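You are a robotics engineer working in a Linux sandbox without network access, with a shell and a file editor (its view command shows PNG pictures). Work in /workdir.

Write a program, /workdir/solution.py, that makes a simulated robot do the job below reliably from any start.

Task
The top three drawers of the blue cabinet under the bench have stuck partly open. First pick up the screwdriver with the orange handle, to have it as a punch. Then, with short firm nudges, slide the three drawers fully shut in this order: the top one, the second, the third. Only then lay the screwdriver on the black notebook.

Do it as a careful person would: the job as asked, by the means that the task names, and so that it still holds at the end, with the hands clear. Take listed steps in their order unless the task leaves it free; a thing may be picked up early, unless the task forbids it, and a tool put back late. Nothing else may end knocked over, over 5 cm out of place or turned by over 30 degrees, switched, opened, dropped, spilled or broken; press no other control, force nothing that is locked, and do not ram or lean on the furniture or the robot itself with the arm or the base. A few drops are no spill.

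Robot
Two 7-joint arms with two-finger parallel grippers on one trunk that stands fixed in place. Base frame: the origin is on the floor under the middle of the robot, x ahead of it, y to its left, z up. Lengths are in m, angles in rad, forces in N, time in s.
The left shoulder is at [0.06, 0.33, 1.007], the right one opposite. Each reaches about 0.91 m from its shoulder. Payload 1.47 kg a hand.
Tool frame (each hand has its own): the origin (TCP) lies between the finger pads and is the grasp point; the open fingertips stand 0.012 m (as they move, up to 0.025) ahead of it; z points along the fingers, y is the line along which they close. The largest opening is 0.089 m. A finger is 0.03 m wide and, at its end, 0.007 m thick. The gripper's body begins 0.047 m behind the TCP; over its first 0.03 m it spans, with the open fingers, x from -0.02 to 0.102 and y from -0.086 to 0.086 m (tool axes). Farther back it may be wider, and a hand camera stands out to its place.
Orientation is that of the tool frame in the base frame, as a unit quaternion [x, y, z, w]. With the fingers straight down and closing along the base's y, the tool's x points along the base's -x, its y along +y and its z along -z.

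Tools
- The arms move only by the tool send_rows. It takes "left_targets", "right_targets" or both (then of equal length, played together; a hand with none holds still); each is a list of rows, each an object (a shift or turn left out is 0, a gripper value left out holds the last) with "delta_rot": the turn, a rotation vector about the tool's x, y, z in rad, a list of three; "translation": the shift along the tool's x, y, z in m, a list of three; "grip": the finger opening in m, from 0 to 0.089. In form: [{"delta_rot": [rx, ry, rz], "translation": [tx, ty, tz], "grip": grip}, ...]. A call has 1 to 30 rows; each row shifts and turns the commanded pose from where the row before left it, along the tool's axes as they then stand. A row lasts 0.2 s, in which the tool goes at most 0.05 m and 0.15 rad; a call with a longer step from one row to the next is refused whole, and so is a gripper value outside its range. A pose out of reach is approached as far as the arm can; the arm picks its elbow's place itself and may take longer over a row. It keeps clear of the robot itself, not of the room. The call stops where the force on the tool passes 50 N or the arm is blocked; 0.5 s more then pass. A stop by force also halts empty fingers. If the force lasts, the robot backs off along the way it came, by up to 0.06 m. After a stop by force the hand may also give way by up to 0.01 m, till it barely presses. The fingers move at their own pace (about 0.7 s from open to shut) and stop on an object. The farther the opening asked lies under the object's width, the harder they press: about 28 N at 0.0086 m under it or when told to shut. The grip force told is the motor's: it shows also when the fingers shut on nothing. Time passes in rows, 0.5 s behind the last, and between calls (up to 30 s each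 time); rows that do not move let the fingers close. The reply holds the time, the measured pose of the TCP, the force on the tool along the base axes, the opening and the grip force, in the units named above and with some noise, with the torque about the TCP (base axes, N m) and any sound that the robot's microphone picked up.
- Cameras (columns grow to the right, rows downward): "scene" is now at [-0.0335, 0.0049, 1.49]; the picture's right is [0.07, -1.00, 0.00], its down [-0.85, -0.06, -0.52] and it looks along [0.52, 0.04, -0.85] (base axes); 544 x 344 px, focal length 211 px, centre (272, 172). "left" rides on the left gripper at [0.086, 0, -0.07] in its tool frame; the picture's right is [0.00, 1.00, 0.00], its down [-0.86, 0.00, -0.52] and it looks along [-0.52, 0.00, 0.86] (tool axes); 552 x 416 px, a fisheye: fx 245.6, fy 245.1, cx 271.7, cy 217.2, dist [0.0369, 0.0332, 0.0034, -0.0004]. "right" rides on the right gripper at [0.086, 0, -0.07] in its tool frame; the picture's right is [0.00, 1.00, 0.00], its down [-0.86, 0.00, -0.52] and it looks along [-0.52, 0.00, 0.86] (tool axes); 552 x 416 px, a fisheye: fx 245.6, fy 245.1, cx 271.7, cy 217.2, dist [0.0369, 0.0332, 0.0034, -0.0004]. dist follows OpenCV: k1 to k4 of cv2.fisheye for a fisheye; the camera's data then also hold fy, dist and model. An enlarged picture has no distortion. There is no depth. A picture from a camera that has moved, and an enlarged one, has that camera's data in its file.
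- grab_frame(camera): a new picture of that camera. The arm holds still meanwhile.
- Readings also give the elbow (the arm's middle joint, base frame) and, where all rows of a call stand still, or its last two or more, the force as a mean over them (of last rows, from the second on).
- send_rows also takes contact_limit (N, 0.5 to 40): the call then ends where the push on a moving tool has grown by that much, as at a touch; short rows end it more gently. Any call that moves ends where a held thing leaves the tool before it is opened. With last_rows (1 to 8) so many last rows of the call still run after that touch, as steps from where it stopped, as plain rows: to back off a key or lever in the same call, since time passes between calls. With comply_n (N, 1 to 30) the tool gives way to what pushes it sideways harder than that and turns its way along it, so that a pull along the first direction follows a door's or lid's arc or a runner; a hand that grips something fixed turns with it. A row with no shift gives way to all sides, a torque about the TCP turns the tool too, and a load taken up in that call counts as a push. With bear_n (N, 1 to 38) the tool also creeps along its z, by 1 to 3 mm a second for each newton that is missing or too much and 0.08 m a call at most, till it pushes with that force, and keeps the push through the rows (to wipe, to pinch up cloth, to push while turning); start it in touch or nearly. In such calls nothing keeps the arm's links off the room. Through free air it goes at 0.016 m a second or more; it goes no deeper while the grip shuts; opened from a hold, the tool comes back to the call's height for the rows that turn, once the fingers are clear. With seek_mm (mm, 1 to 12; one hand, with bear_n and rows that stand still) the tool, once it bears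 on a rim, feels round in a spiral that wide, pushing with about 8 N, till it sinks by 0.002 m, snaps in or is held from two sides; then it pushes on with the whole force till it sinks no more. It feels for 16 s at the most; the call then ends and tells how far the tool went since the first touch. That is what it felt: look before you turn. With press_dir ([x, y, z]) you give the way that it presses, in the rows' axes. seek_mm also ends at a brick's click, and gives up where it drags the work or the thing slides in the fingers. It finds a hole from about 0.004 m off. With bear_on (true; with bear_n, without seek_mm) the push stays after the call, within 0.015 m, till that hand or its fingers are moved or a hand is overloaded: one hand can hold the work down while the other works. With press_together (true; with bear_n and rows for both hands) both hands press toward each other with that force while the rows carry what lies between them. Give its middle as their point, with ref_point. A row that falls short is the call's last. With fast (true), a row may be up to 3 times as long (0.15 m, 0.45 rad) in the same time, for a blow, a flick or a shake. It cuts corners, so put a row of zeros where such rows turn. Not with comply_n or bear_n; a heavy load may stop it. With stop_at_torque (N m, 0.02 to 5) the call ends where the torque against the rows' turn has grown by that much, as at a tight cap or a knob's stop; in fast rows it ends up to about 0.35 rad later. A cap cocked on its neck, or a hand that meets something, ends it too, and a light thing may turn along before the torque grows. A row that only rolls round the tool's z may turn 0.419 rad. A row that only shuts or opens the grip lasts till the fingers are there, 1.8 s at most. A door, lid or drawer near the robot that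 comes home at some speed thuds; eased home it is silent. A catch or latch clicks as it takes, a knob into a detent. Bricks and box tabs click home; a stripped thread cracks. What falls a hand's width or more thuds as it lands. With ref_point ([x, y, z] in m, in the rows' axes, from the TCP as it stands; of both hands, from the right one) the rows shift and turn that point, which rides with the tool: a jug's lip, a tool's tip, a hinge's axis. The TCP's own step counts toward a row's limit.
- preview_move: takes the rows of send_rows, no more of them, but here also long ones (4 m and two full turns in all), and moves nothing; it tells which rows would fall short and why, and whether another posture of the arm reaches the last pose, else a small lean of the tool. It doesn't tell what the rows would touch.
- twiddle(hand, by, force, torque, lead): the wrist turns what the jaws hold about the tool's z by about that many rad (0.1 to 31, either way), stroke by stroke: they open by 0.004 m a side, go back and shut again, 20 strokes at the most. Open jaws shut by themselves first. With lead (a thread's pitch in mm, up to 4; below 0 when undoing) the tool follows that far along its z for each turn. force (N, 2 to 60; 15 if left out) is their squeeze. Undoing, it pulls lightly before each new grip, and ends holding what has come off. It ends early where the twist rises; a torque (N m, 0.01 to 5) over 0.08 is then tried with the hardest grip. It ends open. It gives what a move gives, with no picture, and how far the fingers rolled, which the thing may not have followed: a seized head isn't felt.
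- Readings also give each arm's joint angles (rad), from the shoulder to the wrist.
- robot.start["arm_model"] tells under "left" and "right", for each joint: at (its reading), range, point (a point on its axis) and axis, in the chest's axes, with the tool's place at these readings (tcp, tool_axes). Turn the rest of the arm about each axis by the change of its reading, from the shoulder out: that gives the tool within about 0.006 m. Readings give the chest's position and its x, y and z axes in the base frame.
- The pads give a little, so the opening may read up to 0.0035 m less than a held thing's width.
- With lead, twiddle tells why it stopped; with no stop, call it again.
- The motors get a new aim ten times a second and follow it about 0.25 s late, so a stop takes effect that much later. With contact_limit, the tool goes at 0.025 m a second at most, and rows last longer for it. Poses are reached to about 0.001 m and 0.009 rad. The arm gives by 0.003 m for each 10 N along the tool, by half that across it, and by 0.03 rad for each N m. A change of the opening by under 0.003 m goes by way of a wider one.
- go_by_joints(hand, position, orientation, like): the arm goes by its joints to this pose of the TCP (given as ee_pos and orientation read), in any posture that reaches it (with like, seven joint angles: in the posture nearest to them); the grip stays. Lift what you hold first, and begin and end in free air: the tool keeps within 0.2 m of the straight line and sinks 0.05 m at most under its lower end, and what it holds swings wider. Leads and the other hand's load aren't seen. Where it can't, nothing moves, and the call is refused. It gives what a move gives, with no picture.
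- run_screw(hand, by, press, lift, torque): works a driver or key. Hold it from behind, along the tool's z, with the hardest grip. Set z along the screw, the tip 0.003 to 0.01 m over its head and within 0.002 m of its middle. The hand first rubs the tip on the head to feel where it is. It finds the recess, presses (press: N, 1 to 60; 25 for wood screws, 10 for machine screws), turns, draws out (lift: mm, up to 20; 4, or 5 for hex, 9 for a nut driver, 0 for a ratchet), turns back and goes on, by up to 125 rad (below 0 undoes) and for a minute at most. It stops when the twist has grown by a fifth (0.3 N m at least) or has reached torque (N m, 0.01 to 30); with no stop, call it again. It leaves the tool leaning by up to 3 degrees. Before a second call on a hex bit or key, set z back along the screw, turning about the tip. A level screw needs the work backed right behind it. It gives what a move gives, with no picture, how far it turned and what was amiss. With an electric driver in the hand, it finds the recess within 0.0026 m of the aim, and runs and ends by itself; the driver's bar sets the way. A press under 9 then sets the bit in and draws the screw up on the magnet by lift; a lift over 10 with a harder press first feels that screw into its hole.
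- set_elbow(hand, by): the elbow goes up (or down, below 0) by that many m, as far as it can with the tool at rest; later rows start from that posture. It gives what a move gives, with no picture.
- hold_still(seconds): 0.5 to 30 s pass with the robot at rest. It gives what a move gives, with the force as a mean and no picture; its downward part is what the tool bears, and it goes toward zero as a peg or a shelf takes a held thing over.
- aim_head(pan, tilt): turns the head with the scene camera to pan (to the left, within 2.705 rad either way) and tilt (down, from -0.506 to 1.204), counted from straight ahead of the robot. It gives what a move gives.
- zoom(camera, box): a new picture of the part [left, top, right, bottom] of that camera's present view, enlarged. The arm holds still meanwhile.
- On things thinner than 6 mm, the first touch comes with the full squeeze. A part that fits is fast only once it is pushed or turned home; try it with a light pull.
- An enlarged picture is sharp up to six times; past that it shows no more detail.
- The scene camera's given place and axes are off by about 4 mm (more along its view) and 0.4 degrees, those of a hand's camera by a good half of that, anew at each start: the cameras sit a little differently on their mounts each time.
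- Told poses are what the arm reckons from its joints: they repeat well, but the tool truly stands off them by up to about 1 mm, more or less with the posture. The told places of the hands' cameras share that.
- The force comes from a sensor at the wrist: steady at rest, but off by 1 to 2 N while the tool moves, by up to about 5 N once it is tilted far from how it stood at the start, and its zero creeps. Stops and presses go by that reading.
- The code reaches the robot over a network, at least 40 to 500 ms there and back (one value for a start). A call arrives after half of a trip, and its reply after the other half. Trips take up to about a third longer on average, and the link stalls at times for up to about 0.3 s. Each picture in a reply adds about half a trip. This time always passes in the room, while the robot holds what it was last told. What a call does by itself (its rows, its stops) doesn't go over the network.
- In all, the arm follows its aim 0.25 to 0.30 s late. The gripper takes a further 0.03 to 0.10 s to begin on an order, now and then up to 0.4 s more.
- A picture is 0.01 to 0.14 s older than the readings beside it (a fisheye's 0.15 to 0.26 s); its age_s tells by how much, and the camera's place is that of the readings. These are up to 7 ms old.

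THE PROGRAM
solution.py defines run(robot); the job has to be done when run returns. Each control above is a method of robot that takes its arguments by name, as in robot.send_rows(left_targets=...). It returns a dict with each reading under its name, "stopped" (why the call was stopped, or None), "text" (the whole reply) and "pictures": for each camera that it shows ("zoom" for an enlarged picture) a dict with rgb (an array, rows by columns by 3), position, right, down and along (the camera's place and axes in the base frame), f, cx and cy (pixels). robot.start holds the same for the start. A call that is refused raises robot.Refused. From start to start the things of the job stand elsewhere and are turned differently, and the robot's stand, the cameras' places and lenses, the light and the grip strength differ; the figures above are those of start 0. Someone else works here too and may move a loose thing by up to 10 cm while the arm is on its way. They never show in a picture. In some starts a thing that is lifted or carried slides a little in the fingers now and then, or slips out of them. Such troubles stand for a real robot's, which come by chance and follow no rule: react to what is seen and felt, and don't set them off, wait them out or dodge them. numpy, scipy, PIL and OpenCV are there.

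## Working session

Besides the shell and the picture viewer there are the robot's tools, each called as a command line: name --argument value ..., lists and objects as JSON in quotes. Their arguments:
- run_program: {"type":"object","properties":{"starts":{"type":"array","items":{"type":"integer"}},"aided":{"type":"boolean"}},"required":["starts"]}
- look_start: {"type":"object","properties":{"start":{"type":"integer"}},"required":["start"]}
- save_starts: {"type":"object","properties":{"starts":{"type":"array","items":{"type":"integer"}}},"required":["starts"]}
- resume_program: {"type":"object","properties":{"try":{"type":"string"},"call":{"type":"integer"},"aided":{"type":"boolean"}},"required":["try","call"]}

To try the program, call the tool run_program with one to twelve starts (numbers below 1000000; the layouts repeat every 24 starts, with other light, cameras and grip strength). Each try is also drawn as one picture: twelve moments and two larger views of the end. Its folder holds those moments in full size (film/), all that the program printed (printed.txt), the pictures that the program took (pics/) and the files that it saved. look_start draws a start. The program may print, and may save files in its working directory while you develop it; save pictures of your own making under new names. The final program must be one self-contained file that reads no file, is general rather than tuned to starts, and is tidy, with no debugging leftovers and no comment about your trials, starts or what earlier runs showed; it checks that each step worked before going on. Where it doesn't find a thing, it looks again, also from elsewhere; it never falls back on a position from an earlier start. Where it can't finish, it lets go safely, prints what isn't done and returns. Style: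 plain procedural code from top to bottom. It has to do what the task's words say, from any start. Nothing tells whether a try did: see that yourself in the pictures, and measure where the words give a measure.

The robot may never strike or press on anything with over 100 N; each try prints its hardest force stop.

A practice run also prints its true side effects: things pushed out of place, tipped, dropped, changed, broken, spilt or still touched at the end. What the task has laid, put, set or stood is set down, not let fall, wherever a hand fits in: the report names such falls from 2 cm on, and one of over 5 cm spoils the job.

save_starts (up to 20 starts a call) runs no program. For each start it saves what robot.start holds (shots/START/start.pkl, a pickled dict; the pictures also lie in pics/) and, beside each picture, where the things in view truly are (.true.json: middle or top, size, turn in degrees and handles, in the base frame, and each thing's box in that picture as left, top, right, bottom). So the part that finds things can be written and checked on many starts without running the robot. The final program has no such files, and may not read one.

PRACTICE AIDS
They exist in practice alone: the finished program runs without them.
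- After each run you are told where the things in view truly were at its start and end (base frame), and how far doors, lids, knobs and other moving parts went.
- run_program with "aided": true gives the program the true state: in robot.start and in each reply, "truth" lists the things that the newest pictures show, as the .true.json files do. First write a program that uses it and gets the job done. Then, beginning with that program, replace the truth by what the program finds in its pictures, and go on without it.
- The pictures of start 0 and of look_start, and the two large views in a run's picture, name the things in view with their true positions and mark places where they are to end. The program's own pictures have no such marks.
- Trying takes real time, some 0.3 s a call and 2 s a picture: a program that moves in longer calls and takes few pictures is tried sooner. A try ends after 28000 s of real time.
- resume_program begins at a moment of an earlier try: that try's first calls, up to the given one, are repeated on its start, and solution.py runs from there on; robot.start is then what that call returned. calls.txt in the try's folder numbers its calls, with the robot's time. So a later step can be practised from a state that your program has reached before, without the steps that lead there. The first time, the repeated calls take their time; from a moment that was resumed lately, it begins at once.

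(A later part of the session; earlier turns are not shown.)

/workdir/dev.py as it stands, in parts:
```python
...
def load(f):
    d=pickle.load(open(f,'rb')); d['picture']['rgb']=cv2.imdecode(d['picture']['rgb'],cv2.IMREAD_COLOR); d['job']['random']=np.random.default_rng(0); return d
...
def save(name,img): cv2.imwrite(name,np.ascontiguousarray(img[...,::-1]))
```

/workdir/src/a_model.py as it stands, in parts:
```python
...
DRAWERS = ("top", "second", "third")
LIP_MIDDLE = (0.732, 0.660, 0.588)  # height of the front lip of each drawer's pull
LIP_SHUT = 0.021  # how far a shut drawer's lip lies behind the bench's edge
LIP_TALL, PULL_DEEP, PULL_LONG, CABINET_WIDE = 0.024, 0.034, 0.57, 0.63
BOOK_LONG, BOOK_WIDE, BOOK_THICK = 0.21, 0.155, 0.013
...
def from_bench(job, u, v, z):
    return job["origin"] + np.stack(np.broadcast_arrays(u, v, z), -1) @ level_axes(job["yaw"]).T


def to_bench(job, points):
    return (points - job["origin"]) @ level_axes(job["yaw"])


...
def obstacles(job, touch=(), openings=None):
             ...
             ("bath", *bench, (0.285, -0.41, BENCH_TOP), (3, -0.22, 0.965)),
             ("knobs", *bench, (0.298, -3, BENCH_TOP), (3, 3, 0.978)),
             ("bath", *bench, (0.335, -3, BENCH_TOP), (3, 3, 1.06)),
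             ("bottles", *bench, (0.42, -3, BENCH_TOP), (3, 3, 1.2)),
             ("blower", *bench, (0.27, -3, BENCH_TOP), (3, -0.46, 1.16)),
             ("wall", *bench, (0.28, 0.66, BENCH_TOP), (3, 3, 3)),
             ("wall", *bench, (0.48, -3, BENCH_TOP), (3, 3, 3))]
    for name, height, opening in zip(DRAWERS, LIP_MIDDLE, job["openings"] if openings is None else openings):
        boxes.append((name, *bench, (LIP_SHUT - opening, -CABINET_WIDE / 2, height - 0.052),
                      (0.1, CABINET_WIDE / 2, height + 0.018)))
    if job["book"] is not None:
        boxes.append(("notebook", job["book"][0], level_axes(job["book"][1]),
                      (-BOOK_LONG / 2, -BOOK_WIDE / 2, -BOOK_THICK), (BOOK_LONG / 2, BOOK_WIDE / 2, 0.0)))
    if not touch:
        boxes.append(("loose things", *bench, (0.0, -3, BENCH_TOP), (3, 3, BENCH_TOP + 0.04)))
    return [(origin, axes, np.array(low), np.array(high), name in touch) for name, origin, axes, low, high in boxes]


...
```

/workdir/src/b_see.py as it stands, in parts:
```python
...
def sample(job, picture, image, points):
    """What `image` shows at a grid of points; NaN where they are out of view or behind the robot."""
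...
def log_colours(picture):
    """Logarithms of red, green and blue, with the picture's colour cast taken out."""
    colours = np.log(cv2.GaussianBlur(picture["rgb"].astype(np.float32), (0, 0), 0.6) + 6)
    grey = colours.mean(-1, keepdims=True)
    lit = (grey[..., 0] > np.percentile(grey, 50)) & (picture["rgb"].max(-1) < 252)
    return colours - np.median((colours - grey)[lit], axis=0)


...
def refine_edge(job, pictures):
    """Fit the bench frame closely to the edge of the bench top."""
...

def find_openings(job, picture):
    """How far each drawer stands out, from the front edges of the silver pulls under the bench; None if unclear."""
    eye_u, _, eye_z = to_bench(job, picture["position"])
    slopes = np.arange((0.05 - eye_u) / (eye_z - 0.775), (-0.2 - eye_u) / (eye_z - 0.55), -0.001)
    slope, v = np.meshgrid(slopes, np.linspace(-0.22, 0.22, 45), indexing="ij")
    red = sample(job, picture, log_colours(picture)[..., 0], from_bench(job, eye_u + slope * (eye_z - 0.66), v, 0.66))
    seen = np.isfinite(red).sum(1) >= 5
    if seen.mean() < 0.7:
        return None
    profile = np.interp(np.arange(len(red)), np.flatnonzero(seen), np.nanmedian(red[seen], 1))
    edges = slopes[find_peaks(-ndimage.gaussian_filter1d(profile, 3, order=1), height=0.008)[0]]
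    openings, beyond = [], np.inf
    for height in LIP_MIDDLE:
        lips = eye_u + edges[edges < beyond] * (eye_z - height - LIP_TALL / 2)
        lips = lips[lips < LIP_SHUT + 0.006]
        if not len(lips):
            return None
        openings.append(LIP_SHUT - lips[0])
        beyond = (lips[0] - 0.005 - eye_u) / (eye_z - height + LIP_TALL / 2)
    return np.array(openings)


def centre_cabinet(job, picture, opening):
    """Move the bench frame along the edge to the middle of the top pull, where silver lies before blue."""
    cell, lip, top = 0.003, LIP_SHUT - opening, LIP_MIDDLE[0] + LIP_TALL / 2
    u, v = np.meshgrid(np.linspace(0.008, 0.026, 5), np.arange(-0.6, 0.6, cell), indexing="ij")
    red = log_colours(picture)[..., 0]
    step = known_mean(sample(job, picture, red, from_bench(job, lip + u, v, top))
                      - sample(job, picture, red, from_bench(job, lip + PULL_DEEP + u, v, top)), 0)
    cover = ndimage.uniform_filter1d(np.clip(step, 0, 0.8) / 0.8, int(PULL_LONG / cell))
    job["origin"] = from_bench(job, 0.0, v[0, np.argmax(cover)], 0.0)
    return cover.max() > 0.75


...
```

```bash
cd /workdir && cat src/d_move.py src/e_steps.py src/z_dev.py
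```

```text
# ---------------------------------------------------------------- moving

def command(job, control, **arguments):
    """Call a control of the robot, keep its readings, and notice a lost screwdriver or an unwanted stop."""
    job["reading"] = reply = control(**arguments)
    if job["holder"] and not HELD_GAP[0] < reply[job["holder"] + "_finger_gap"] < HELD_GAP[1]:
        job["holder"] = None
        raise Setback("the screwdriver slipped out of the fingers")
    if reply["stopped"] and "contact_limit" not in arguments:
        raise Setback(f"a move was {reply['stopped']}")
    return reply


def send(job, hand, rows, **options):
    return command(job, job["robot"].send_rows, **{hand + "_targets": rows}, **options)


def set_grip(job, hand, gap):
    return send(job, hand, [{"grip": gap}])


def slide(job, hand, position, rotation=None, step=0.02, **options):
    """Move the tool along a straight line; gives the robot's reply."""
    place, now = pose_now(job, hand)
    turn = Rotation.from_matrix(now.T @ (now if rotation is None else rotation)).as_rotvec()
    count = min(30, 1 + int(max(np.linalg.norm(position - place) / step, np.linalg.norm(turn) / 0.08)))
    rows = [{"translation": ((position - place) @ now @ turned(turn, row / count) / count).tolist(),
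             "delta_rot": (turn / count).tolist()} for row in range(count)]
    return send(job, hand, rows, **options)


def travel(job, hand, plan):
    """Take an arm through free air to the first posture of a plan."""
    if not np.isfinite(plan["cost"]):
        raise Setback(f"the {hand} arm has no free posture for its next move")
    for _ in range(5):
        if np.abs(joints_now(job, hand) - plan["joints"]).max() < 0.05:
            return
        for joints in plan_path(job, hand, plan["joints"]) or []:
            position, rotation = tool_pose(job["arms"][hand], joints)
            try:
                command(job, job["robot"].go_by_joints, hand=hand, position=position.tolist(),
                        orientation=Rotation.from_matrix(rotation).as_quat().tolist(), like=joints.tolist())
            except job["robot"].Refused:
                break
            if np.abs(joints_now(job, hand) - joints).max() > 0.15:
                break
        else:
            if np.linalg.norm(pose_now(job, hand)[0] - plan["start"]) < 0.01:
                return
    raise Setback(f"the {hand} arm found no way to its next place")


def park(job, hand):
    if abs(pose_now(job, hand)[0][1]) < 0.56 or pose_now(job, hand)[0][2] < 1.1:
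        travel(job, hand, plan_parking(job, hand))


def look(job, hand):
    return job["robot"].grab_frame(camera=hand)["pictures"][hand]


# ---------------------------------------------------------------- the steps of the job

def find_workplace(job):
    """Find the bench's edge and the cabinet; if they are not in view, swing the hands' cameras about."""
    if find_bench(job, [job["robot"].start["pictures"][hand] for hand in HANDS]):
        return
    for yaw, tilt in ((0.0, 0.3), (0.5, 0.0), (-0.5, 0.0), (0.0, -0.3)):
        for hand in HANDS:
            slide(job, hand, pose_now(job, hand)[0], facing_down(yaw, tilt))
        if find_bench(job, [look(job, hand) for hand in HANDS]):
            return
    raise Stuck("the bench and the cabinet were not found")


def overview(job, hand, along):
    """Look over the bench from before it, and note where the drawers and the things are. Tells what was seen."""
    park(job, OTHER[hand])
    travel(job, hand, plan_overview(job, hand, along))
    picture = look(job, hand)
    refine_edge(job, [picture])
    seen = {"openings": find_openings(job, picture), "book": find_notebook(job, picture)}
    if seen["openings"] is not None:
        job["centred"] = job["centred"] or centre_cabinet(job, picture, seen["openings"][0])
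        job["shut"] &= seen["openings"] < 0.015
        job["openings"] = np.where(job["shut"], 0.0, np.maximum(seen["openings"], 0.0))
    if seen["book"] is not None:
        job["book"] = seen["book"]
    if not job["holder"]:
        seen["lying"] = find_screwdriver(job, picture)
        job["lying"] = seen["lying"] or job["lying"]
    return {name for name, value in seen.items() if value is not None}


def survey(job, *wanted):
    """Look from one place after another until all that is wanted has been seen."""
    missing = set(wanted)
    for along in (0.05, 0.3, -0.2, 0.15, -0.08, 0.42, -0.35):
        side = from_bench(job, -0.25, along, 0.0)[1]
        if job["holder"]:
            job["hand"] = job["holder"]
        elif job["hand"] is None or abs(side) > 0.25:
            job["hand"] = "left" if side > 0 else "right"
        missing -= overview(job, job["hand"], along)
        if not missing:
            return
    names = {"openings": "the drawers' pulls", "book": "the notebook", "lying": "the screwdriver"}
    raise Stuck(" and ".join(names[name] for name in sorted(missing)) + " could not be found")


def see_hold(job):
    """Measure how the screwdriver sits in the fingers now."""
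    hand = job["holder"]
    for _ in range(2):
        hold = find_hold(job, look(job, hand), hand, job["hold"])
        if hold is not None:
            job["hold"] = hold
            return
        command(job, job["robot"].hold_still, seconds=0.5)
    raise Setback("the handle is not to be made out in the fingers")


def same_pose(first, second, distance, angle):
    return np.linalg.norm(first[0] - second[0]) < distance and first[1] @ second[1] > np.cos(angle)


def pick_up(job):
    """Take the screwdriver by its grip."""
    if job["lying"] is None:
        survey(job, "lying")
    grasp = choose_grasp(job)
    lying, job["lying"] = job["lying"], None
    if grasp is None:
        raise Setback("no grasp reaches the screwdriver")
    hand = job["hand"] = grasp[0]
    park(job, OTHER[hand])
    plan = plan_pick(job, *grasp, lying, here=True)
    set_grip(job, hand, plan["gap"])
    travel(job, hand, plan)

    seen = find_screwdriver(job, look(job, hand))
    if seen is None or not same_pose(seen, lying, 0.02, 0.2):
        job["lying"] = seen
        raise Setback("the screwdriver is not where it was")
    above, grip, rotation = approach_poses(plan["hold"], *seen, plan["lean"])
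    slide(job, hand, above + 0.4 * (grip - above), rotation)
    slide(job, hand, grip, rotation, contact_limit=6)
    there = find_screwdriver(job, look(job, hand))
    if (np.linalg.norm(pose_now(job, hand)[0] - grip) > 0.005 or there is None
            or not same_pose(there, seen, 0.01, 0.15)):
        slide(job, hand, above)
        raise Setback("the fingers did not come down round the handle")

    if not HELD_GAP[0] < set_grip(job, hand, 0.0)[hand + "_finger_gap"] < HELD_GAP[1]:
        set_grip(job, hand, plan["gap"])
        slide(job, hand, above)
        raise Setback("the fingers did not close on the handle")
    job["holder"], job["hold"] = hand, plan["hold"]
    see_hold(job)
    slide(job, hand, above)
    see_hold(job)


def nudge_home(job, plan, home, drawer):
    """Nudge a drawer along the planned stroke until the tip is at `home`, where the shut drawer's lip belongs."""
    hand, inward, rotation = job["holder"], heading(job["yaw"]), plan["rotation"]

    def tool_place(short):
        return home - short * inward - rotation @ tip_of(job["hold"])

    stops = np.linspace(job["openings"][drawer], EASE, 1 + max(int(np.ceil((job["openings"][drawer] - EASE) / NUDGE)), 0))
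    clicked = False
    for before, after in zip(stops, stops[1:]):
        see_hold(job)
        if np.linalg.norm(tool_place(0.0) - plan["end"]) > 0.012:
            return
        slide(job, hand, tool_place(before + DRAW_BACK), rotation)
        clicked |= "click" in slide(job, hand, tool_place(after), rotation, step=0.045)["text"]
        job["openings"][drawer] = after
        clicked |= "click" in slide(job, hand, tool_place(after + DRAW_BACK), rotation)["text"]
    slide(job, hand, tool_place(EASE), rotation)
    touch = slide(job, hand, tool_place(-EASE), rotation, step=0.0015, contact_limit=5)
    felt = touch["stopped"] and np.linalg.norm(tool_place(0.0) - pose_now(job, hand)[0]) < 0.006
    if not (felt or clicked or "click" in touch["text"]):
        raise Setback(f"the {DRAWERS[drawer]} drawer was neither felt nor heard to come home")
    job["openings"][drawer], job["shut"][drawer] = 0.0, True
    slide(job, hand, tool_place(0.04), rotation)


def shut_drawer(job):
    """Bring the tip before the highest open drawer and nudge it. Gives False if this hold cannot do it."""
    hand, drawer = job["holder"], int(np.argmin(job["shut"]))
    plan = plan_nudges(job, hand, job["hold"], drawer, here=True)
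    if not np.isfinite(plan["cost"]):
        return False
    travel(job, hand, plan)
    try:
        nudge_home(job, plan, plan["end"] + plan["rotation"] @ tip_of(job["hold"]), drawer)
    except Setback:
        slide(job, hand, plan["start"], plan["rotation"])
        survey(job, "openings")
        raise
    return True


def set_down(job, plan):
    """From above its place, lower the screwdriver until it rests, let go and rise."""
    hand = job["holder"]
    above, rest, rotation = approach_poses(job["hold"], *plan["lying"], plan["lean"])
    slide(job, hand, rest + 0.25 * (above - rest), rotation)
    stopped = slide(job, hand, rest - 0.007 * UP, rotation, step=0.002, contact_limit=4)["stopped"]
    if not stopped or pose_now(job, hand)[0][2] > rest[2] + 0.012:
        slide(job, hand, above)
        raise Setback("the screwdriver did not come to rest where it should")
    job["holder"] = None
    set_grip(job, hand, NARROW_GAP)
    slide(job, hand, above)
    job["lying"] = find_screwdriver(job, look(job, hand))


def rest_on_bench(job, again=True):
    """Set the screwdriver on a free part of the bench; with `again`, where a better grasp can take it."""
    plan = plan_resting(job, job["holder"], job["hold"], again)
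    travel(job, job["holder"], plan)
    see_hold(job)
    set_down(job, plan)


def lay_on_notebook(job):
    """Lay the screwdriver on the notebook. Gives False if this hold cannot do it."""
    hand = job["holder"]
    plan = plan_laying(job, hand, job["hold"], here=True)
    if not np.isfinite(plan["cost"]):
        return False
    travel(job, hand, plan)
    planned, hold = job["book"], job["hold"]
    seen = find_notebook(job, look(job, hand))
    if seen is None:
        survey(job, "book")
        raise Setback("the notebook is not where it was")
    job["book"] = seen
    see_hold(job)
    if (np.linalg.norm(seen[0] - planned[0]) > 0.025 or abs(np.sin(seen[1] - planned[1])) > 0.2
            or not same_pose(hold, job["hold"], 0.012, 0.12)):
        raise Setback("the notebook or the screwdriver has shifted")
    plan["lying"] = (plan["lying"][0] + seen[0] - planned[0], plan["lying"][1])
    set_down(job, plan)
    return True


def next_step(job):
    """Do whatever comes next; gives True when the job is seen to be done."""
    if job["holder"] is None:
        pick_up(job)
    elif not job["shut"].all():
        if not shut_drawer(job):
            rest_on_bench(job)
        elif job["shut"].all():
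            survey(job, "book")
    elif not lay_on_notebook(job):
        rest_on_bench(job)
    else:
        survey(job, "book", "lying")
        ends = job["lying"][0] + np.outer([BUTT / 2, 2 * MIDDLE], job["lying"][1])
        return job["shut"].all() and on_notebook(job, ends).all()
    return False


def run(robot):
    job = {"robot": robot, "reading": robot.start, "arms": {hand: build_arm(robot.start, hand) for hand in HANDS},
           "random": np.random.default_rng(0), "hand": None, "centred": False,
           "openings": np.full(len(DRAWERS), 0.14), "shut": np.zeros(len(DRAWERS), bool),
           "book": None, "lying": None, "holder": None, "hold": None}
    try:
        find_workplace(job)
        survey(job, "openings", "book", "lying")
        setbacks = 0
        for _ in range(40):
            try:
                if next_step(job):
                    for hand in HANDS:
                        park(job, hand)
                    print("Done: the three drawers are shut and the screwdriver lies on the notebook.")
                    return
            except Setback as setback:
                print(f"Trying again: {setback}.")
                setbacks += 1
                if setbacks > 8:
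                    break
        raise Stuck("too many steps went wrong")
    except (Stuck, Setback) as reason:
        print(f"Not done, as {reason}.")


# ================================================================ development only
import pickle, time
np.set_printoptions(precision=3, suppress=True, linewidth=200)
DEV = {"n": 0}
import builtins
def log(text):
    with open("log.txt", "a") as f: f.write(text + "\n")
def print(text):
    builtins.print(text); log(">>> " + text)
def dev_truth(reply):
    return {t["name"]: t for t in reply.get("truth", [])}
def look(job, hand):
    reply = job["robot"].grab_frame(camera=hand)
    DEV["n"] += 1; DEV["truth"] = dev_truth(reply)
    import sys
    who = sys._getframe(1).f_code.co_name
    keep = {k: v for k, v in job.items() if k not in ("robot", "random")}
    keep["reading"] = {k: v for k, v in job["reading"].items() if k not in ("pictures",)}
    pic = dict(reply["pictures"][hand]); pic["rgb"] = cv2.imencode(".png", pic["rgb"])[1]
    pickle.dump({"job": keep, "hand": hand, "picture": pic, "truth": DEV["truth"], "who": who}, open(f"look_{DEV['n']:03d}_{who}.pkl", "wb"))
    return reply["pictures"][hand]
def dev_wrap(name, after):
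    inner = globals()[name]
    def outer(*a, **k):
        t = time.process_time(); r = inner(*a, **k)
        try: text = after(r, *a, **k)
        except Exception as e: text = f"dev error {e!r}"
        if text is not None: log(f"[{a[0]['reading']['clock']:6.1f} #{DEV['n']}] {name} {text} ({time.process_time() - t:.1f}s)")
        return r
    globals()[name] = outer
def dev_sd():
    t = DEV.get("truth", {}).get("cross screwdriver")
    if t is None: return None
    g, c = np.array(t["handles"][0]), np.array(t["centre"])
    return g, c, t
def dev_hold(r, job, picture, hand, guess):
    if r is None: return "None"
    p, R = pose_now(job, hand); text = f"mid {r[0]*1000} pitch {np.degrees(np.arcsin(r[1][2])):.1f}"
    if dev_sd():
        g, c, t = dev_sd(); a = unit(c - g)
        text += f" true mid {(g - p) @ R*1000} pitch {np.degrees(np.arcsin((a @ R)[2]) + REST_PITCH):.1f} y {(a @ R)[1]:.2f} " + " ".join(f"{x['now']}" for n, x in DEV["truth"].items() if "drawer" in n)
    return text
def dev_lying(r, job, picture):
    if r is None: return "None"
    text = f"{to_bench(job, r[0])} {np.degrees(yaw_of(r[1])):.0f}"
    if dev_sd():
        g, c, t = dev_sd(); text += f" err {(r[0] - g) * 1000} {np.degrees(wrap(yaw_of(r[1]) - np.radians(t['yaw']))):.1f}"
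    return text
def dev_book(r, job, picture):
    if r is None: return "None"
    text = f"{to_bench(job, r[0])} {np.degrees(r[1]):.0f}"
    t = DEV.get("truth", {}).get("notebook")
    if t: text += f" err {(r[0] - t['centre'])[:2] * 1000} {(np.degrees(r[1]) - t['yaw']) % 180 - 90:.1f}"
    return text
def dev_plan(r, job, hand, *a, **k):
    return f"{hand} cost {r['cost']:.2f} {r.get('start')} q {r.get('joints')}" if k.get("here", True) and (k.get("here") or len(a) < 2 or a[-1] is True or a[-1] is False) else None
def dev_command(r, job, control, **a):
    if "like" in a:
        e = joints_now(job, a["hand"]) - a["like"]
        return f"joints {a['hand']} off {np.abs(e).max():.3f} {r['stopped'] or ''}"
    h = "left" if "left_targets" in a else "right"
    if r["stopped"] or "heard" in r["text"] or "contact_limit" in a:
        return f"{h} {to_bench(job, pose_now(job, h)[0])} F {r[h + '_contact_force']} gap {r[h + '_finger_gap']} {(r['stopped'] or '')[:18]} {r['text'][r['text'].find('heard'):][:40].splitlines()[0] if 'heard' in r['text'] else ''}"
dev_wrap("find_hold", dev_hold); dev_wrap("find_screwdriver", dev_lying); dev_wrap("find_notebook", dev_book)
dev_wrap("find_openings", lambda r, job, p: f"{r} eye {to_bench(job, p['position'])} origin {job['origin']} yaw {np.degrees(job['yaw']):.2f}")
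dev_wrap("centre_cabinet", lambda r, job, *a: f"{r} origin {job['origin']}")
dev_wrap("choose_grasp", lambda r, job: f"{r}")
dev_wrap("plan_path", lambda r, job, hand, goal: f"{hand} {None if r is None else len(r)}")
dev_wrap("travel", lambda r, job, hand, plan: f"{hand} cost {plan['cost']:.2f} at {to_bench(job, plan['start'])} q {plan['joints']}")
dev_wrap("command", dev_command)
def dev_nudges(r, job, hand, hold, drawer, here=False):
    if here and "index" in r:
        R = level_axes(job["yaw"]).T @ r["rotation"]
        return f"{drawer} cost {r['cost']:.2f} axis {R @ hold[1]} fingers {R[:, 2]} hinge load {np.cross(R @ hold[1], R[:, 1])[0]:.2f}"
dev_wrap("plan_nudges", dev_nudges)
```

```bash
cd /workdir && cat dev.py t_data.py t_or.py lg.sh mont.py; cat src/k.py | head -30; ls runs runs/012_start3; cat t_plan.py
```

```text
import glob,pickle,sys,time
exec(''.join(open(f'/workdir/src/{n}.py').read() for n in ('a_model','b_see','c_plan')))
np.set_printoptions(precision=3,suppress=True,linewidth=190)
def load(f):
    d=pickle.load(open(f,'rb')); d['picture']['rgb']=cv2.imdecode(d['picture']['rgb'],cv2.IMREAD_COLOR); d['job']['random']=np.random.default_rng(0); return d
def overlay(picture,pose,scale=4,box=None):
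    img=cv2.resize(picture['rgb'],None,fx=scale,fy=scale,interpolation=cv2.INTER_CUBIC).copy()
    ring = np.linspace(0, 2 * np.pi, 30, endpoint=False)[:, None, None]
    middle,axis=pose; across=unit(np.cross(axis,picture['position']-middle)); allp=[]
    for o,outl in HANDLE_PARTS:
        along,radius=np.array(outl).T[...,None]
        P=middle+along*axis+radius*(np.cos(ring)*across+np.sin(ring)*np.cross(axis,across))
        px=(project(picture,P)[0].reshape(-1,2)+0.5)*scale-0.5; allp.append(px)
        cv2.polylines(img,[cv2.convexHull(np.round(px).astype(np.int32))],True,(0,255,0) if o else (0,120,255),1,cv2.LINE_AA)
    t=(project(picture,middle+TIP*axis)[0]+0.5)*scale; cv2.circle(img,tuple(int(x) for x in t),5,(255,0,255),1); allp.append(t[None])
    a=np.concatenate(allp); lo=np.maximum(a.min(0)-80,0).astype(int); hi=(a.max(0)+80).astype(int)
    return img[lo[1]:hi[1],lo[0]:hi[0]]
def save(name,img): cv2.imwrite(name,np.ascontiguousarray(img[...,::-1]))
from dev import *
pat=sys.argv[1]; what=sys.argv[2]
for f in sorted(sum((glob.glob(f'runs/{p}/look*') for p in pat.split(',')),[])):
    d=load(f); job,pic,T,who=d['job'],d['picture'],d['truth'],d['who']; name=f[5:].replace('_start','/').replace('look_','')[:-4]
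    sd=T.get('cross screwdriver')
    if what=='sd' and not job['holder'] and who!='see_hold':
        r=find_screwdriver(job,pic)
        if r is None: print(name,'None',sd and sd['handles'])
        elif sd:
            e=(r[0]-sd['handles'][0])*1000; a=np.degrees(wrap(yaw_of(r[1])-np.radians(sd['yaw'])))
            if len(sys.argv)>3 or np.abs(e).max()>(8 if who=='overview' else 3.5) or abs(a)>(5 if who=='overview' else 2): print(name,e,round(a,1))
        else: print(name,'FALSE',r)
    if what=='open' and who=='overview':
        refine_edge(job,[pic]); r=find_openings(job,pic); t=np.array([T[k+' drawer cabinet drawer']['now'] if k+' drawer cabinet drawer' in T else np.nan for k in DRAWERS])
        if r is None or not np.nanmax(np.abs(r-t))<0.005 or len(sys.argv)>3: print(name,r,t,to_bench(job,pic['position']))
    if what=='book' and who in('overview','lay_on_notebook'):
        r=find_notebook(job,pic); t=T.get('notebook')
        if r is None: print(name,'None')
        elif t:
            e=(r[0]-t['centre'])[:2]*1000; a=(np.degrees(r[1])-t['yaw'])%180-90
            if len(sys.argv)>3 or np.abs(e).max()>(18 if who=='overview' else 6) or abs(a)>4: print(name,e,round(a,1))
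        else: print(name,'FALSE',r)
    if what=='hold' and who=='see_hold' and sd:
        p,R=pose_now(job,d['hand']); g,c=np.array(sd['handles'][0]),np.array(sd['centre']); a=unit(c-g)@R; m=(g-p)@R
        way=np.sign(job['hold'][1][0]); pt=np.arctan2(a[2],way*a[0])+REST_PITCH
        r=find_hold(job,pic,d['hand'],job['hold'])
        if r is None: print(name,'None',m*1000,np.degrees(pt).round())
        else:
            ta=np.array([way*np.cos(pt),0,np.sin(pt)]); e=tip_of(r)-tip_of((m,ta))
            print(name,int(way),f'pitch {np.degrees(pt):.0f} err {np.degrees(np.arctan2(r[1][2],way*r[1][0])-pt):.1f}',((r[0]-m)*1000).round(1),f'tip along {e@ta*1000:.1f} across {e@np.cross(ta,[0,way,0])*1000:.1f}')
from dev import *
import os
k=0
for a in sys.argv[1:]:
    r,s,n=a.split('/'); d=load(glob.glob(f'runs/{r}_start{s}/look_{int(n):03d}*')[0]); pic=d['picture']; sd=d['truth']['cross screwdriver']
    g,c=np.array(sd['handles'][0]),np.array(sd['centre']); P=project(pic,g+np.outer([-0.05,0.06],unit(c-g)))[0]; m=P.mean(0); h=max(np.ptp(P,axis=0).max()*0.75,25)
    M=np.array([[200/h,0,200-m[0]*200/h],[0,200/h,200-m[1]*200/h]])
    o=(orangeness(pic)*255).astype(np.uint8)[...,None].repeat(3,-1)
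    save(f'/tmp/q{k:02d}.png',np.vstack([cv2.warpAffine(x,M,(400,400),flags=cv2.INTER_CUBIC) for x in (pic['rgb'],o)])); k+=1
os.system(f"python3 mont.py m.png {min(k,6)} 320 "+' '.join(f'/tmp/q{i:02d}.png' for i in range(k)))
#!/bin/sh
grep -v 'command joints\|plan_path' /workdir/runs/$1/log.txt | sed 's/  */ /g; s/np.float64//' | cut -c1-170
import sys
from PIL import Image, ImageDraw
def mont(files,out,cols=3,w=None):
    ims=[Image.open(f).convert('RGB') for f in files]
    if w: ims=[im.resize((w,int(im.height*w/im.width)),Image.LANCZOS) for im in ims]
    W=max(i.width for i in ims);H=max(i.height for i in ims)
    M=Image.new('RGB',(W*min(cols,len(ims)),H*((len(ims)+cols-1)//cols)))
    for k,(im,f) in enumerate(zip(ims,files)):
        ImageDraw.Draw(im).text((3,3),'/'.join(f.split('/')[-3:]),fill='yellow'); M.paste(im,(W*(k%cols),H*(k//cols)))
    M.save(out)
if __name__=='__main__':
    a=sys.argv[1:]; mont(a[3:],a[0],int(a[1]),int(a[2]) or None)
import numpy as np
from scipy.spatial.transform import Rotation
UP = np.array([0.0, 0.0, 1.0])
def skew(a):
    return np.array([[0, -a[2], a[1]], [a[2], 0, -a[0]], [-a[1], a[0], 0]])
def make_arm(start, hand):
    model = start["arm_model"][hand]
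    chest, turn = np.array(start["chest position"]), np.array(start["chest axes"]).T
    axis = np.array(model["axis"]) @ turn.T
    axis /= np.linalg.norm(axis, axis=1, keepdims=True)
    return {"at": np.array(model["at"]), "range": np.array(model["range"]), "axis": axis,
            "point": np.array(model["point"]) @ turn.T + chest, "tcp": turn @ model["tcp"] + chest,
            "tool": Rotation.from_matrix(turn @ np.array(model["tool_axes"]).T).as_matrix()}
def links(arm, q):
    R = np.broadcast_to(np.eye(3), (len(q), 3, 3)); t = np.zeros((len(q), 3)); out=[]
    for j in range(7):
        a = (q[:, j] - arm["at"][j])[:, None, None]; K = skew(arm["axis"][j])
        Rn = R @ (np.eye(3) + np.sin(a) * K + (1 - np.cos(a)) * (K @ K))
        t = t + (R - Rn) @ arm["point"][j]; R = Rn; out.append((R, t))
    return out
def tool(arm, q):
    R, t = links(arm, q)[6]
    return R @ arm["tcp"] + t, R @ arm["tool"]
def jac(arm,q):
    L=links(arm,q); R,t=L[6]; p=R@arm['tcp']+t
    ax=np.stack([R@a for (R,t),a in zip(L,arm['axis'])],1); pt=np.stack([R@a+t for (R,t),a in zip(L,arm['point'])],1)
    return np.concatenate([np.cross(ax,p[:,None]-pt),ax],2).transpose(0,2,1)
runs:
002_start1
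004_start22
004_start3
004_start6
004_start7
005_start11
006_start11
007_start11
008_start11
009_start14
010_start11
011_start11
012_start0
012_start14
012_start19
012_start2
012_start3
012_start7
013_start14

runs/012_start3:
calls.txt
film
film.png
log.txt
look_001_overview.pkl
look_002_overview.pkl
look_003_pick_up.pkl
look_004_pick_up.pkl
look_005_see_hold.pkl
look_006_see_hold.pkl
look_007_see_hold.pkl
look_008_set_down.pkl
look_009_pick_up.pkl
look_010_pick_up.pkl
look_011_see_hold.pkl
look_012_see_hold.pkl
look_013_see_hold.pkl
look_014_see_hold.pkl
look_015_see_hold.pkl
look_016_see_hold.pkl
look_017_see_hold.pkl
look_018_see_hold.pkl
look_019_overview.pkl
look_020_overview.pkl
look_021_overview.pkl
look_022_overview.pkl
look_023_overview.pkl
look_024_overview.pkl
look_025_overview.pkl
pics
printed.txt
solution.py
import time,sys
exec(open('src/a_model.py').read()+open('src/b_see.py').read()+open('src/c_plan.py').read())
from truth import *
np.set_printoptions(precision=2,suppress=True,linewidth=190)
def mkjob(s):
    d=start(s);T=truth(s)
    job=dict(reading=dict(d),arms={h:build_arm(d,h) for h in HANDS},holder=None,hold=None,openings=np.array([.08,.1,.12]),shut=np.zeros(3,bool),random=np.random.default_rng(0))
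    job['origin']=T['O']-0.023*T['n']; job['yaw']=yaw_of(T['n'])
    job['book']=(np.array([*T['nb']['centre'][:2],BENCH_TOP+BOOK_THICK]),np.radians(T['nb']['yaw']+90))
    job['lying']=(np.array([*T['sd']['handles'][0][:2],BENCH_TOP+REST_HEIGHT]),heading(np.radians(T['sd']['yaw']),REST_PITCH))
    return job
def setq(job,h,q):
    p,R=tool_pose(job['arms'][h],q); job['reading'].update({h+'_joint angles':q,h+'_ee_pos':p,h+'_orientation':Rotation.from_matrix(R).as_quat()})
if __name__=='__main__':
  for s in (range(24) if len(sys.argv)<2 else map(int,sys.argv[1:])):
    job=mkjob(s);t0=time.time()
    if s==0: a=job['arms']['left'];print(a['point'],a['tcp'],a['range'])
    g=choose_grasp(job);t1=time.time()
    if g is None: print(s,'none');continue
    h,way,tilt=g;pk=plan_pick(job,*g,job['lying']);hold=pk['hold']
    print(s,h,way,round(np.degrees(tilt-REST_PITCH)),f"pick {pk['cost']:.1f} lean {pk['lean']}",'nudge',np.array([plan_nudges(job,h,hold,k)['cost'] for k in range(3)]),f"lay {plan_laying(job,h,hold)['cost']:.1f}",f'{t1-t0:.1f}s',pk['joints'])
```

View /workdir/start0/pics/000_scene.png

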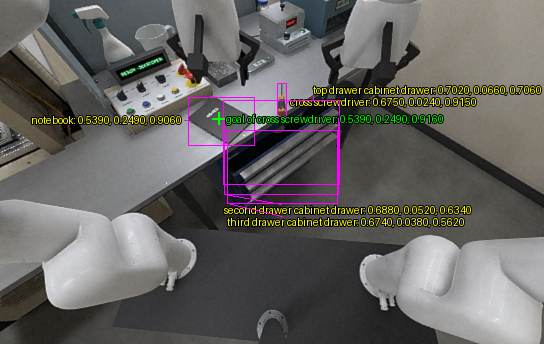

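```bash
cd /workdir && sed -i 's/^LIP_MIDDLE = .*/LIP_MIDDLE = (0.7365, 0.6645, 0.5925)  # height of the front lip of each drawer'"'"'s pull/; s/^LIP_TALL, PULL_DEEP, PULL_LONG, CABINET_WIDE = 0.024,/LIP_TALL, PULL_DEEP, PULL_LONG, CABINET_WIDE = 0.018,/; s/height - 0.052),/height - 0.057),/; s/height + 0.018)))/height + 0.014)))/' src/a_model.py && grep -n "LIP_" src/a_model.py
cat > t_prof.py <<'E'
from dev import *
import os
rows=[]
for a in sys.argv[1:]:
    r,s,n=a.split('/'); d=load(glob.glob(f'runs/{r}_start{s}/look_{int(n):03d}*')[0]); job,pic,T=d['job'],d['picture'],d['truth']
    refine_edge(job,[pic])
    t=np.array([T[k+' drawer cabinet drawer']['now'] if k+' drawer cabinet drawer' in T else np.nan for k in DRAWERS])
    eye_u, _, eye_z = to_bench(job, pic["position"])
    slopes = np.arange((0.05 - eye_u) / (eye_z - 0.775), (-0.2 - eye_u) / (eye_z - 0.55), -0.001)
    slope, v = np.meshgrid(slopes, np.linspace(-0.35, 0.35, 300), indexing="ij")
    P=from_bench(job, eye_u + slope * (eye_z - 0.66), v, 0.66)
    img=np.stack([np.nan_to_num(sample(job,pic,pic['rgb'][...,c],P)) for c in range(3)],-1)
    img=(255*(img/255)**0.6).astype(np.uint8)
    L=log_colours(pic); prof=[np.nanmedian(sample(job,pic,L[...,c],P)[:,55:245],1) for c in range(3)]
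    pl=np.full((len(slopes),160,3),255,np.uint8)
    for c in (0,2):
        pts=np.stack([np.nan_to_num(prof[c]-2)*45,np.arange(len(slopes))],-1).astype(np.int32); cv2.polylines(pl,[pts],False,(255,0,0) if c==0 else (0,0,255))
    for o,h in zip(t,LIP_MIDDLE):
        if np.isfinite(o):
            for hh,col in ((h+0.009,(0,200,0)),(h-0.009,(200,200,0))):
                y=int(round((slopes[0]-(LIP_SHUT-o-eye_u)/(eye_z-hh))/0.001)); cv2.line(pl,(0,y),(25,y),col); cv2.line(img,(0,y),(20,y),col)
    im=np.hstack([img,pl]); im=np.vstack([im,np.zeros((max(0,520-len(im)),460,3),np.uint8)])[:520].copy()
    cv2.putText(im,f'{a} {t}',(3,510),0,0.45,(255,255,0)); rows.append(im)
while len(rows)%4: rows.append(rows[0]*0)
save('m.png',np.vstack([np.hstack(rows[i:i+4]) for i in range(0,len(rows),4)]))
E
python3 t_data.py '011*,012*' open all
```

```text
23:LIP_MIDDLE = (0.7365, 0.6645, 0.5925)  # height of the front lip of each drawer's pull
24:LIP_SHUT = 0.021  # how far a shut drawer's lip lies behind the bench's edge
25:LIP_TALL, PULL_DEEP, PULL_LONG, CABINET_WIDE = 0.018, 0.034, 0.57, 0.63
232:             ("cabinet", *bench, (LIP_SHUT, -3, 0.0), (3, 3, 0.82)),
246:    for name, height, opening in zip(DRAWERS, LIP_MIDDLE, job["openings"] if openings is None else openings):
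247:        boxes.append((name, *bench, (LIP_SHUT - opening, -CABINET_WIDE / 2, height - 0.057),
011/11/001_overview [0.08 0.1  0.12] [0.08 0.1  0.12] [-0.248  0.048  1.25 ]
011/11/013_overview [0.    0.002 0.12 ] [-0.   -0.    0.12] [-0.249  0.05   1.25 ]
011/11/014_overview [0.003 0.001 0.121] [-0.   -0.    0.12] [-0.248  0.299  1.251]
011/11/015_overview [0.001 0.    0.121] [-0.   -0.    0.12] [-0.251 -0.201  1.25 ]
011/11/023_overview [ 0.002 -0.     0.   ] [-0. -0. -0.] [-0.246  0.05   1.25 ]
011/11/028_overview [0.003 0.002 0.   ] [-0. -0. -0.] [-0.25   0.049  1.249]
011/11/032_overview [ 0.002  0.001 -0.   ] [-0. -0. -0.] [-0.249  0.05   1.249]
011/11/035_overview [0.003 0.    0.   ] [-0. -0. -0.] [-0.249  0.05   1.249]
011/11/039_overview [ 0.003 -0.001  0.   ] [-0. -0. -0.] [-0.248  0.049  1.249]
012/0/001_overview [0.079 0.099 0.12 ] [0.08 0.1  0.12] [-0.248  0.05   1.25 ]
012/0/018_overview [0.01  0.001 0.002] [ 0. -0. -0.] [-0.25   0.052  1.25 ]
012/0/022_overview [ 0.009 -0.002 -0.   ] [ 0. -0. -0.] [-0.249  0.051  1.249]
012/14/001_overview [0.079 0.099 0.12 ] [0.08 0.1  0.12] [-0.247  0.051  1.25 ]
012/14/018_overview [0.001 0.084 0.12 ] [-0.     0.084  0.12 ] [-0.251  0.05   1.249]
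012/14/021_overview [0.001 0.084 0.119] [-0.     0.084  0.12 ] [-0.25  0.05  1.25]
012/14/024_overview [0.001 0.083 0.119] [-0.     0.084  0.12 ] [-0.251  0.051  1.25 ]
012/14/027_overview [0.001 0.083 0.12 ] [-0.     0.084  0.12 ] [-0.251  0.049  1.25 ]
012/14/030_overview [0.001 0.084 0.119] [-0.     0.084  0.12 ] [-0.251  0.051  1.25 ]
012/14/033_overview [0.002 0.083 0.12 ] [-0.     0.084  0.12 ] [-0.251  0.05   1.249]
012/14/036_overview [0.002 0.037 0.06 ] [-0.     0.084  0.12 ] [-0.25   0.051  1.249]
012/14/039_overview [0.001 0.083 0.119] [-0.     0.084  0.12 ] [-0.251  0.05   1.249]
012/14/042_overview [0.001 0.084 0.12 ] [-0.     0.084  0.12 ] [-0.251  0.05   1.251]
012/19/001_overview [0.078 0.098 0.119] [0.08 0.1  0.12] [-0.251  0.049  1.25 ]
012/19/002_overview [0.033 0.051 0.076] [0.08 0.1  0.12] [-0.25   0.299  1.251]
012/19/003_overview [0.078 0.099 0.119] [0.08 0.1  0.12] [-0.251 -0.2    1.251]
012/19/004_overview [0.033 0.051 0.076] [0.08 0.1  0.12] [-0.25   0.149  1.25 ]
012/19/005_overview [0.078 0.098 0.118] [0.08 0.1  0.12] [-0.252 -0.08   1.251]
012/19/006_overview [0.032 0.045 0.074] [0.08 0.1  0.12] [-0.248  0.339  1.172]
012/19/007_overview [0.033 0.06  0.084] [0.08 0.1  0.12] [-0.191 -0.351  1.25 ]
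012/2/001_overview [0.034 0.051 0.077] [0.08 0.1  0.12] [-0.249  0.051  1.25 ]
012/2/004_overview [0.08  0.1   0.121] [0.08 0.1  0.12] [-0.256  0.05   1.171]
012/2/005_overview [0.08  0.099 0.12 ] [0.08 0.1  0.12] [-0.251  0.299  1.251]
012/2/023_overview [ 0.002 -0.     0.   ] [-0. -0. -0.] [-0.242  0.049  1.25 ]
012/2/027_overview [ 0.002 -0.001 -0.001] [-0. -0. -0.] [-0.252  0.049  1.25 ]
012/2/028_overview [0.002 0.002 0.002] [-0. -0. -0.] [-0.25   0.299  1.25 ]
012/3/001_overview [0.078 0.097 0.117] [0.08 0.1  0.12] [-0.255  0.051  1.25 ]
012/3/002_overview [0.049 0.043 0.071] [0.08 0.1  0.12] [-0.252  0.219  1.169]
012/3/019_overview [0.041 0.097 0.116] [0.043 0.1   0.12 ] [-0.25   0.05   1.249]
012/3/020_overview [0.041 0.038 0.071] [0.043 0.1   0.12 ] [-0.25   0.22   1.169]
012/3/021_overview [0.041 0.097 0.117] [0.043 0.1   0.12 ] [-0.249 -0.201  1.25 ]
012/3/022_overview [0.041 0.097 0.116] [0.043 0.1   0.12 ] [-0.252  0.15   1.25 ]
012/3/023_overview [0.041 0.097 0.117] [0.043 0.1   0.12 ] [-0.249 -0.08   1.249]
012/3/024_overview [0.043 0.098 0.12 ] [0.043 0.1   0.12 ] [-0.25   0.418  1.25 ]
012/3/025_overview [0.041 0.095 0.115] [0.043 0.1   0.12 ] [-0.253 -0.347  1.25 ]
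012/7/001_overview [0.078 0.098 0.117] [0.08 0.1  0.12] [-0.252  0.051  1.249]
012/7/004_overview [0.078 0.098 0.118] [0.08 0.1  0.12] [-0.249  0.047  1.249]
012/7/013_overview [0.037 0.097 0.118] [0.039 0.1   0.12 ] [-0.249  0.05   1.25 ]
012/7/017_overview [0.026 0.098 0.118] [0.028 0.1   0.12 ] [-0.249  0.05   1.249]
012/7/024_overview [0.001 0.037 0.118] [-0.     0.038  0.12 ] [-0.248  0.051  1.25 ]
012/7/028_overview [0.001 0.029 0.119] [-0.     0.029  0.12 ] [-0.249  0.051  1.249]
012/7/031_overview [0.001 0.028 0.119] [-0.     0.029  0.12 ] [-0.248  0.051  1.25 ]
012/7/035_overview [0.001 0.002 0.119] [0.   0.   0.12] [-0.25   0.05   1.249]
012/7/038_overview [0.002 0.002 0.12 ] [0.   0.   0.12] [-0.247  0.05   1.249]
012/7/041_overview [0.001 0.002 0.119] [0.   0.   0.12] [-0.251  0.05   1.25 ]
```

```bash
cd /workdir && python3 t_prof.py 012/3/1 012/3/2 012/19/2 012/0/18 012/14/36 012/3/20 012/7/24 011/11/23
```

```text
(no output)
```

View /workdir/m.png

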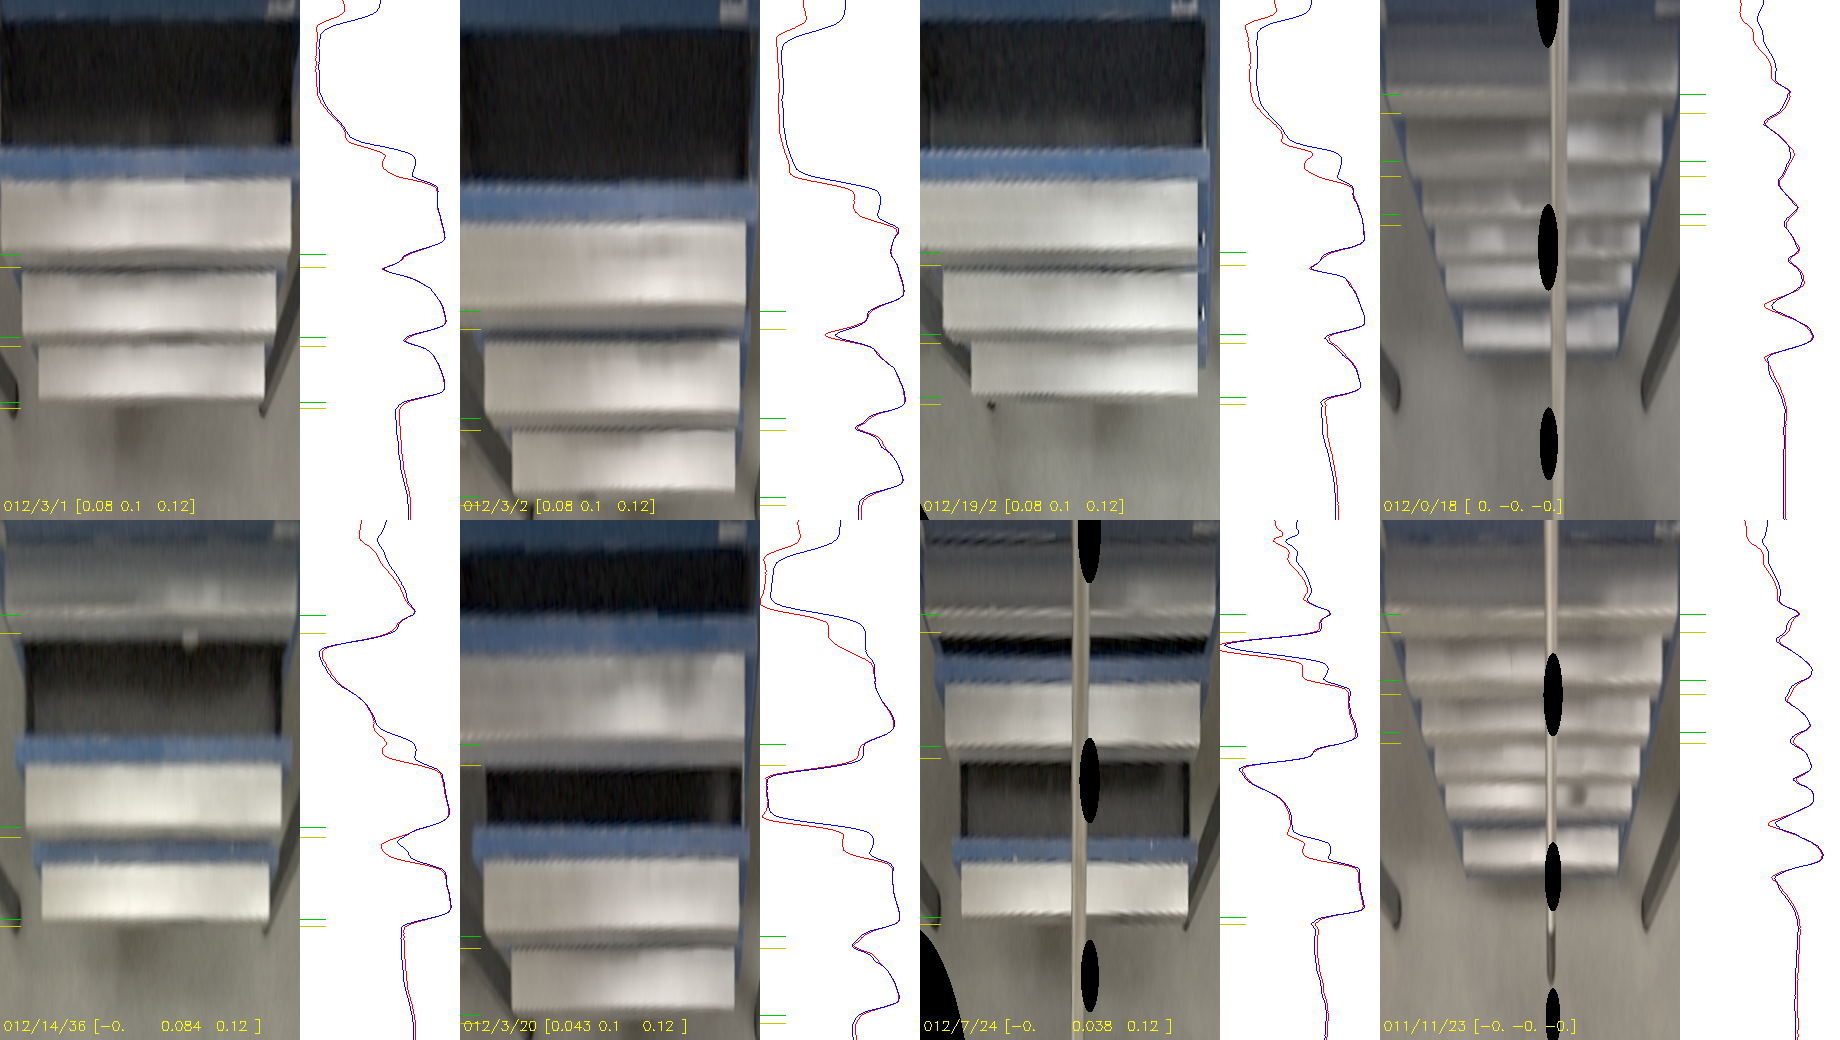

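```bash
cd /workdir && python3 - <<'E'
s=open('src/b_see.py').read()
a=s.index('def find_openings'); b=s.index('def centre_cabinet')
s=s[:a]+'''def find_openings(job, picture):
    """How far each drawer stands out, from the front edges of the silver pulls under the bench; None if unclear."""
    eye_u, _, eye_z = to_bench(job, picture["position"])
    slopes = np.arange((0.05 - eye_u) / (eye_z - 0.775), (-0.2 - eye_u) / (eye_z - 0.55), -0.001)
    slope, v = np.meshgrid(slopes, np.linspace(-0.22, 0.22, 45), indexing="ij")
    points, colours = from_bench(job, eye_u + slope * (eye_z - 0.66), v, 0.66), log_colours(picture)
    red, blue = (sample(job, picture, colours[..., channel], points) for channel in (0, 2))
    seen = np.isfinite(red).sum(1) >= 5
    if seen.mean() < 0.7:
        return None
    red, blue = (np.interp(np.arange(len(seen)), np.flatnonzero(seen), np.nanmedian(rows[seen], 1))
                 for rows in (red, blue))
    edges = find_peaks(-ndimage.gaussian_filter1d(red, 3, order=1), height=0.008)[0]
    openings, beyond = [], LIP_SHUT + 0.006
    for height in LIP_MIDDLE:
        places = eye_u + slopes * (eye_z - height - LIP_TALL / 2)
        for edge in edges[places[edges] < beyond]:
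            pull = (places > places[edge]) & (places < places[edge] + 0.6 * PULL_DEEP)
            if (blue - red)[pull].max() < 0.3 and red[pull].min() > red[edge] - 0.8:
                break
        else:
            return None
        openings.append(LIP_SHUT - places[edge])
        beyond = LIP_SHUT + 0.006
        edges = edges[edges > edge + 25]
    return np.array(openings)


'''+s[b:]
s=s.replace('''    openings, beyond = [], LIP_SHUT + 0.006
''','''    openings = []
''').replace('''        beyond = LIP_SHUT + 0.006
''','').replace('places[edges] < beyond','places[edges] < LIP_SHUT + 0.006').replace('edges = edges[edges > edge + 25]','edges = edges[places[edges] < places[edge] - PULL_DEEP / 2]')
open('src/b_see.py','w').write(s)
E
python3 t_data.py '011*,012*,010*' open; python3 t_data.py '011*,012*' sd
```

```text
012/0/018_overview [0.01  0.001 0.002] [ 0. -0. -0.] [-0.25   0.052  1.25 ]
012/0/022_overview [ 0.009 -0.002 -0.   ] [ 0. -0. -0.] [-0.249  0.051  1.249]
012/3/020_overview [0.041 0.038 0.071] [0.043 0.1   0.12 ] [-0.25   0.22   1.169]
011/11/039_overview None [[0.572, 0.215, 0.928]]
012/19/001_overview None [[0.614, -0.17, 0.915]]
012/19/002_overview None [[0.614, -0.17, 0.915]]
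012/19/003_overview None [[0.614, -0.17, 0.915]]
012/19/004_overview None [[0.614, -0.17, 0.915]]
012/19/005_overview None [[0.614, -0.17, 0.915]]
012/19/006_overview [-1.079  3.856  0.   ] -6.0
012/19/007_overview None [[0.614, -0.17, 0.915]]
012/2/004_overview None [[0.711, -0.085, 0.915]]
012/2/006_pick_up [-3.95  -2.688  0.   ] 0.2
012/2/007_pick_up [-3.535 -0.74   0.   ] -0.6
012/3/001_overview None [[0.802, -0.019, 0.915]]
012/3/019_overview None [[0.259, 0.205, 0.022]]
012/3/020_overview None [[0.259, 0.205, 0.022]]
012/3/021_overview None [[0.26, 0.205, 0.022]]
012/3/022_overview None [[0.26, 0.206, 0.022]]
012/3/023_overview None [[0.26, 0.206, 0.022]]
012/3/024_overview None [[0.26, 0.206, 0.022]]
012/3/025_overview None [[0.261, 0.206, 0.022]]
```

```bash
cd /workdir && python3 t_or.py 012/19/1 012/19/2 012/19/3 012/3/1 012/2/4 012/0/1 012/7/11 012/7/22 012/14/16 012/3/12 012/0/6 012/2/12
```

```text
(no output)
```

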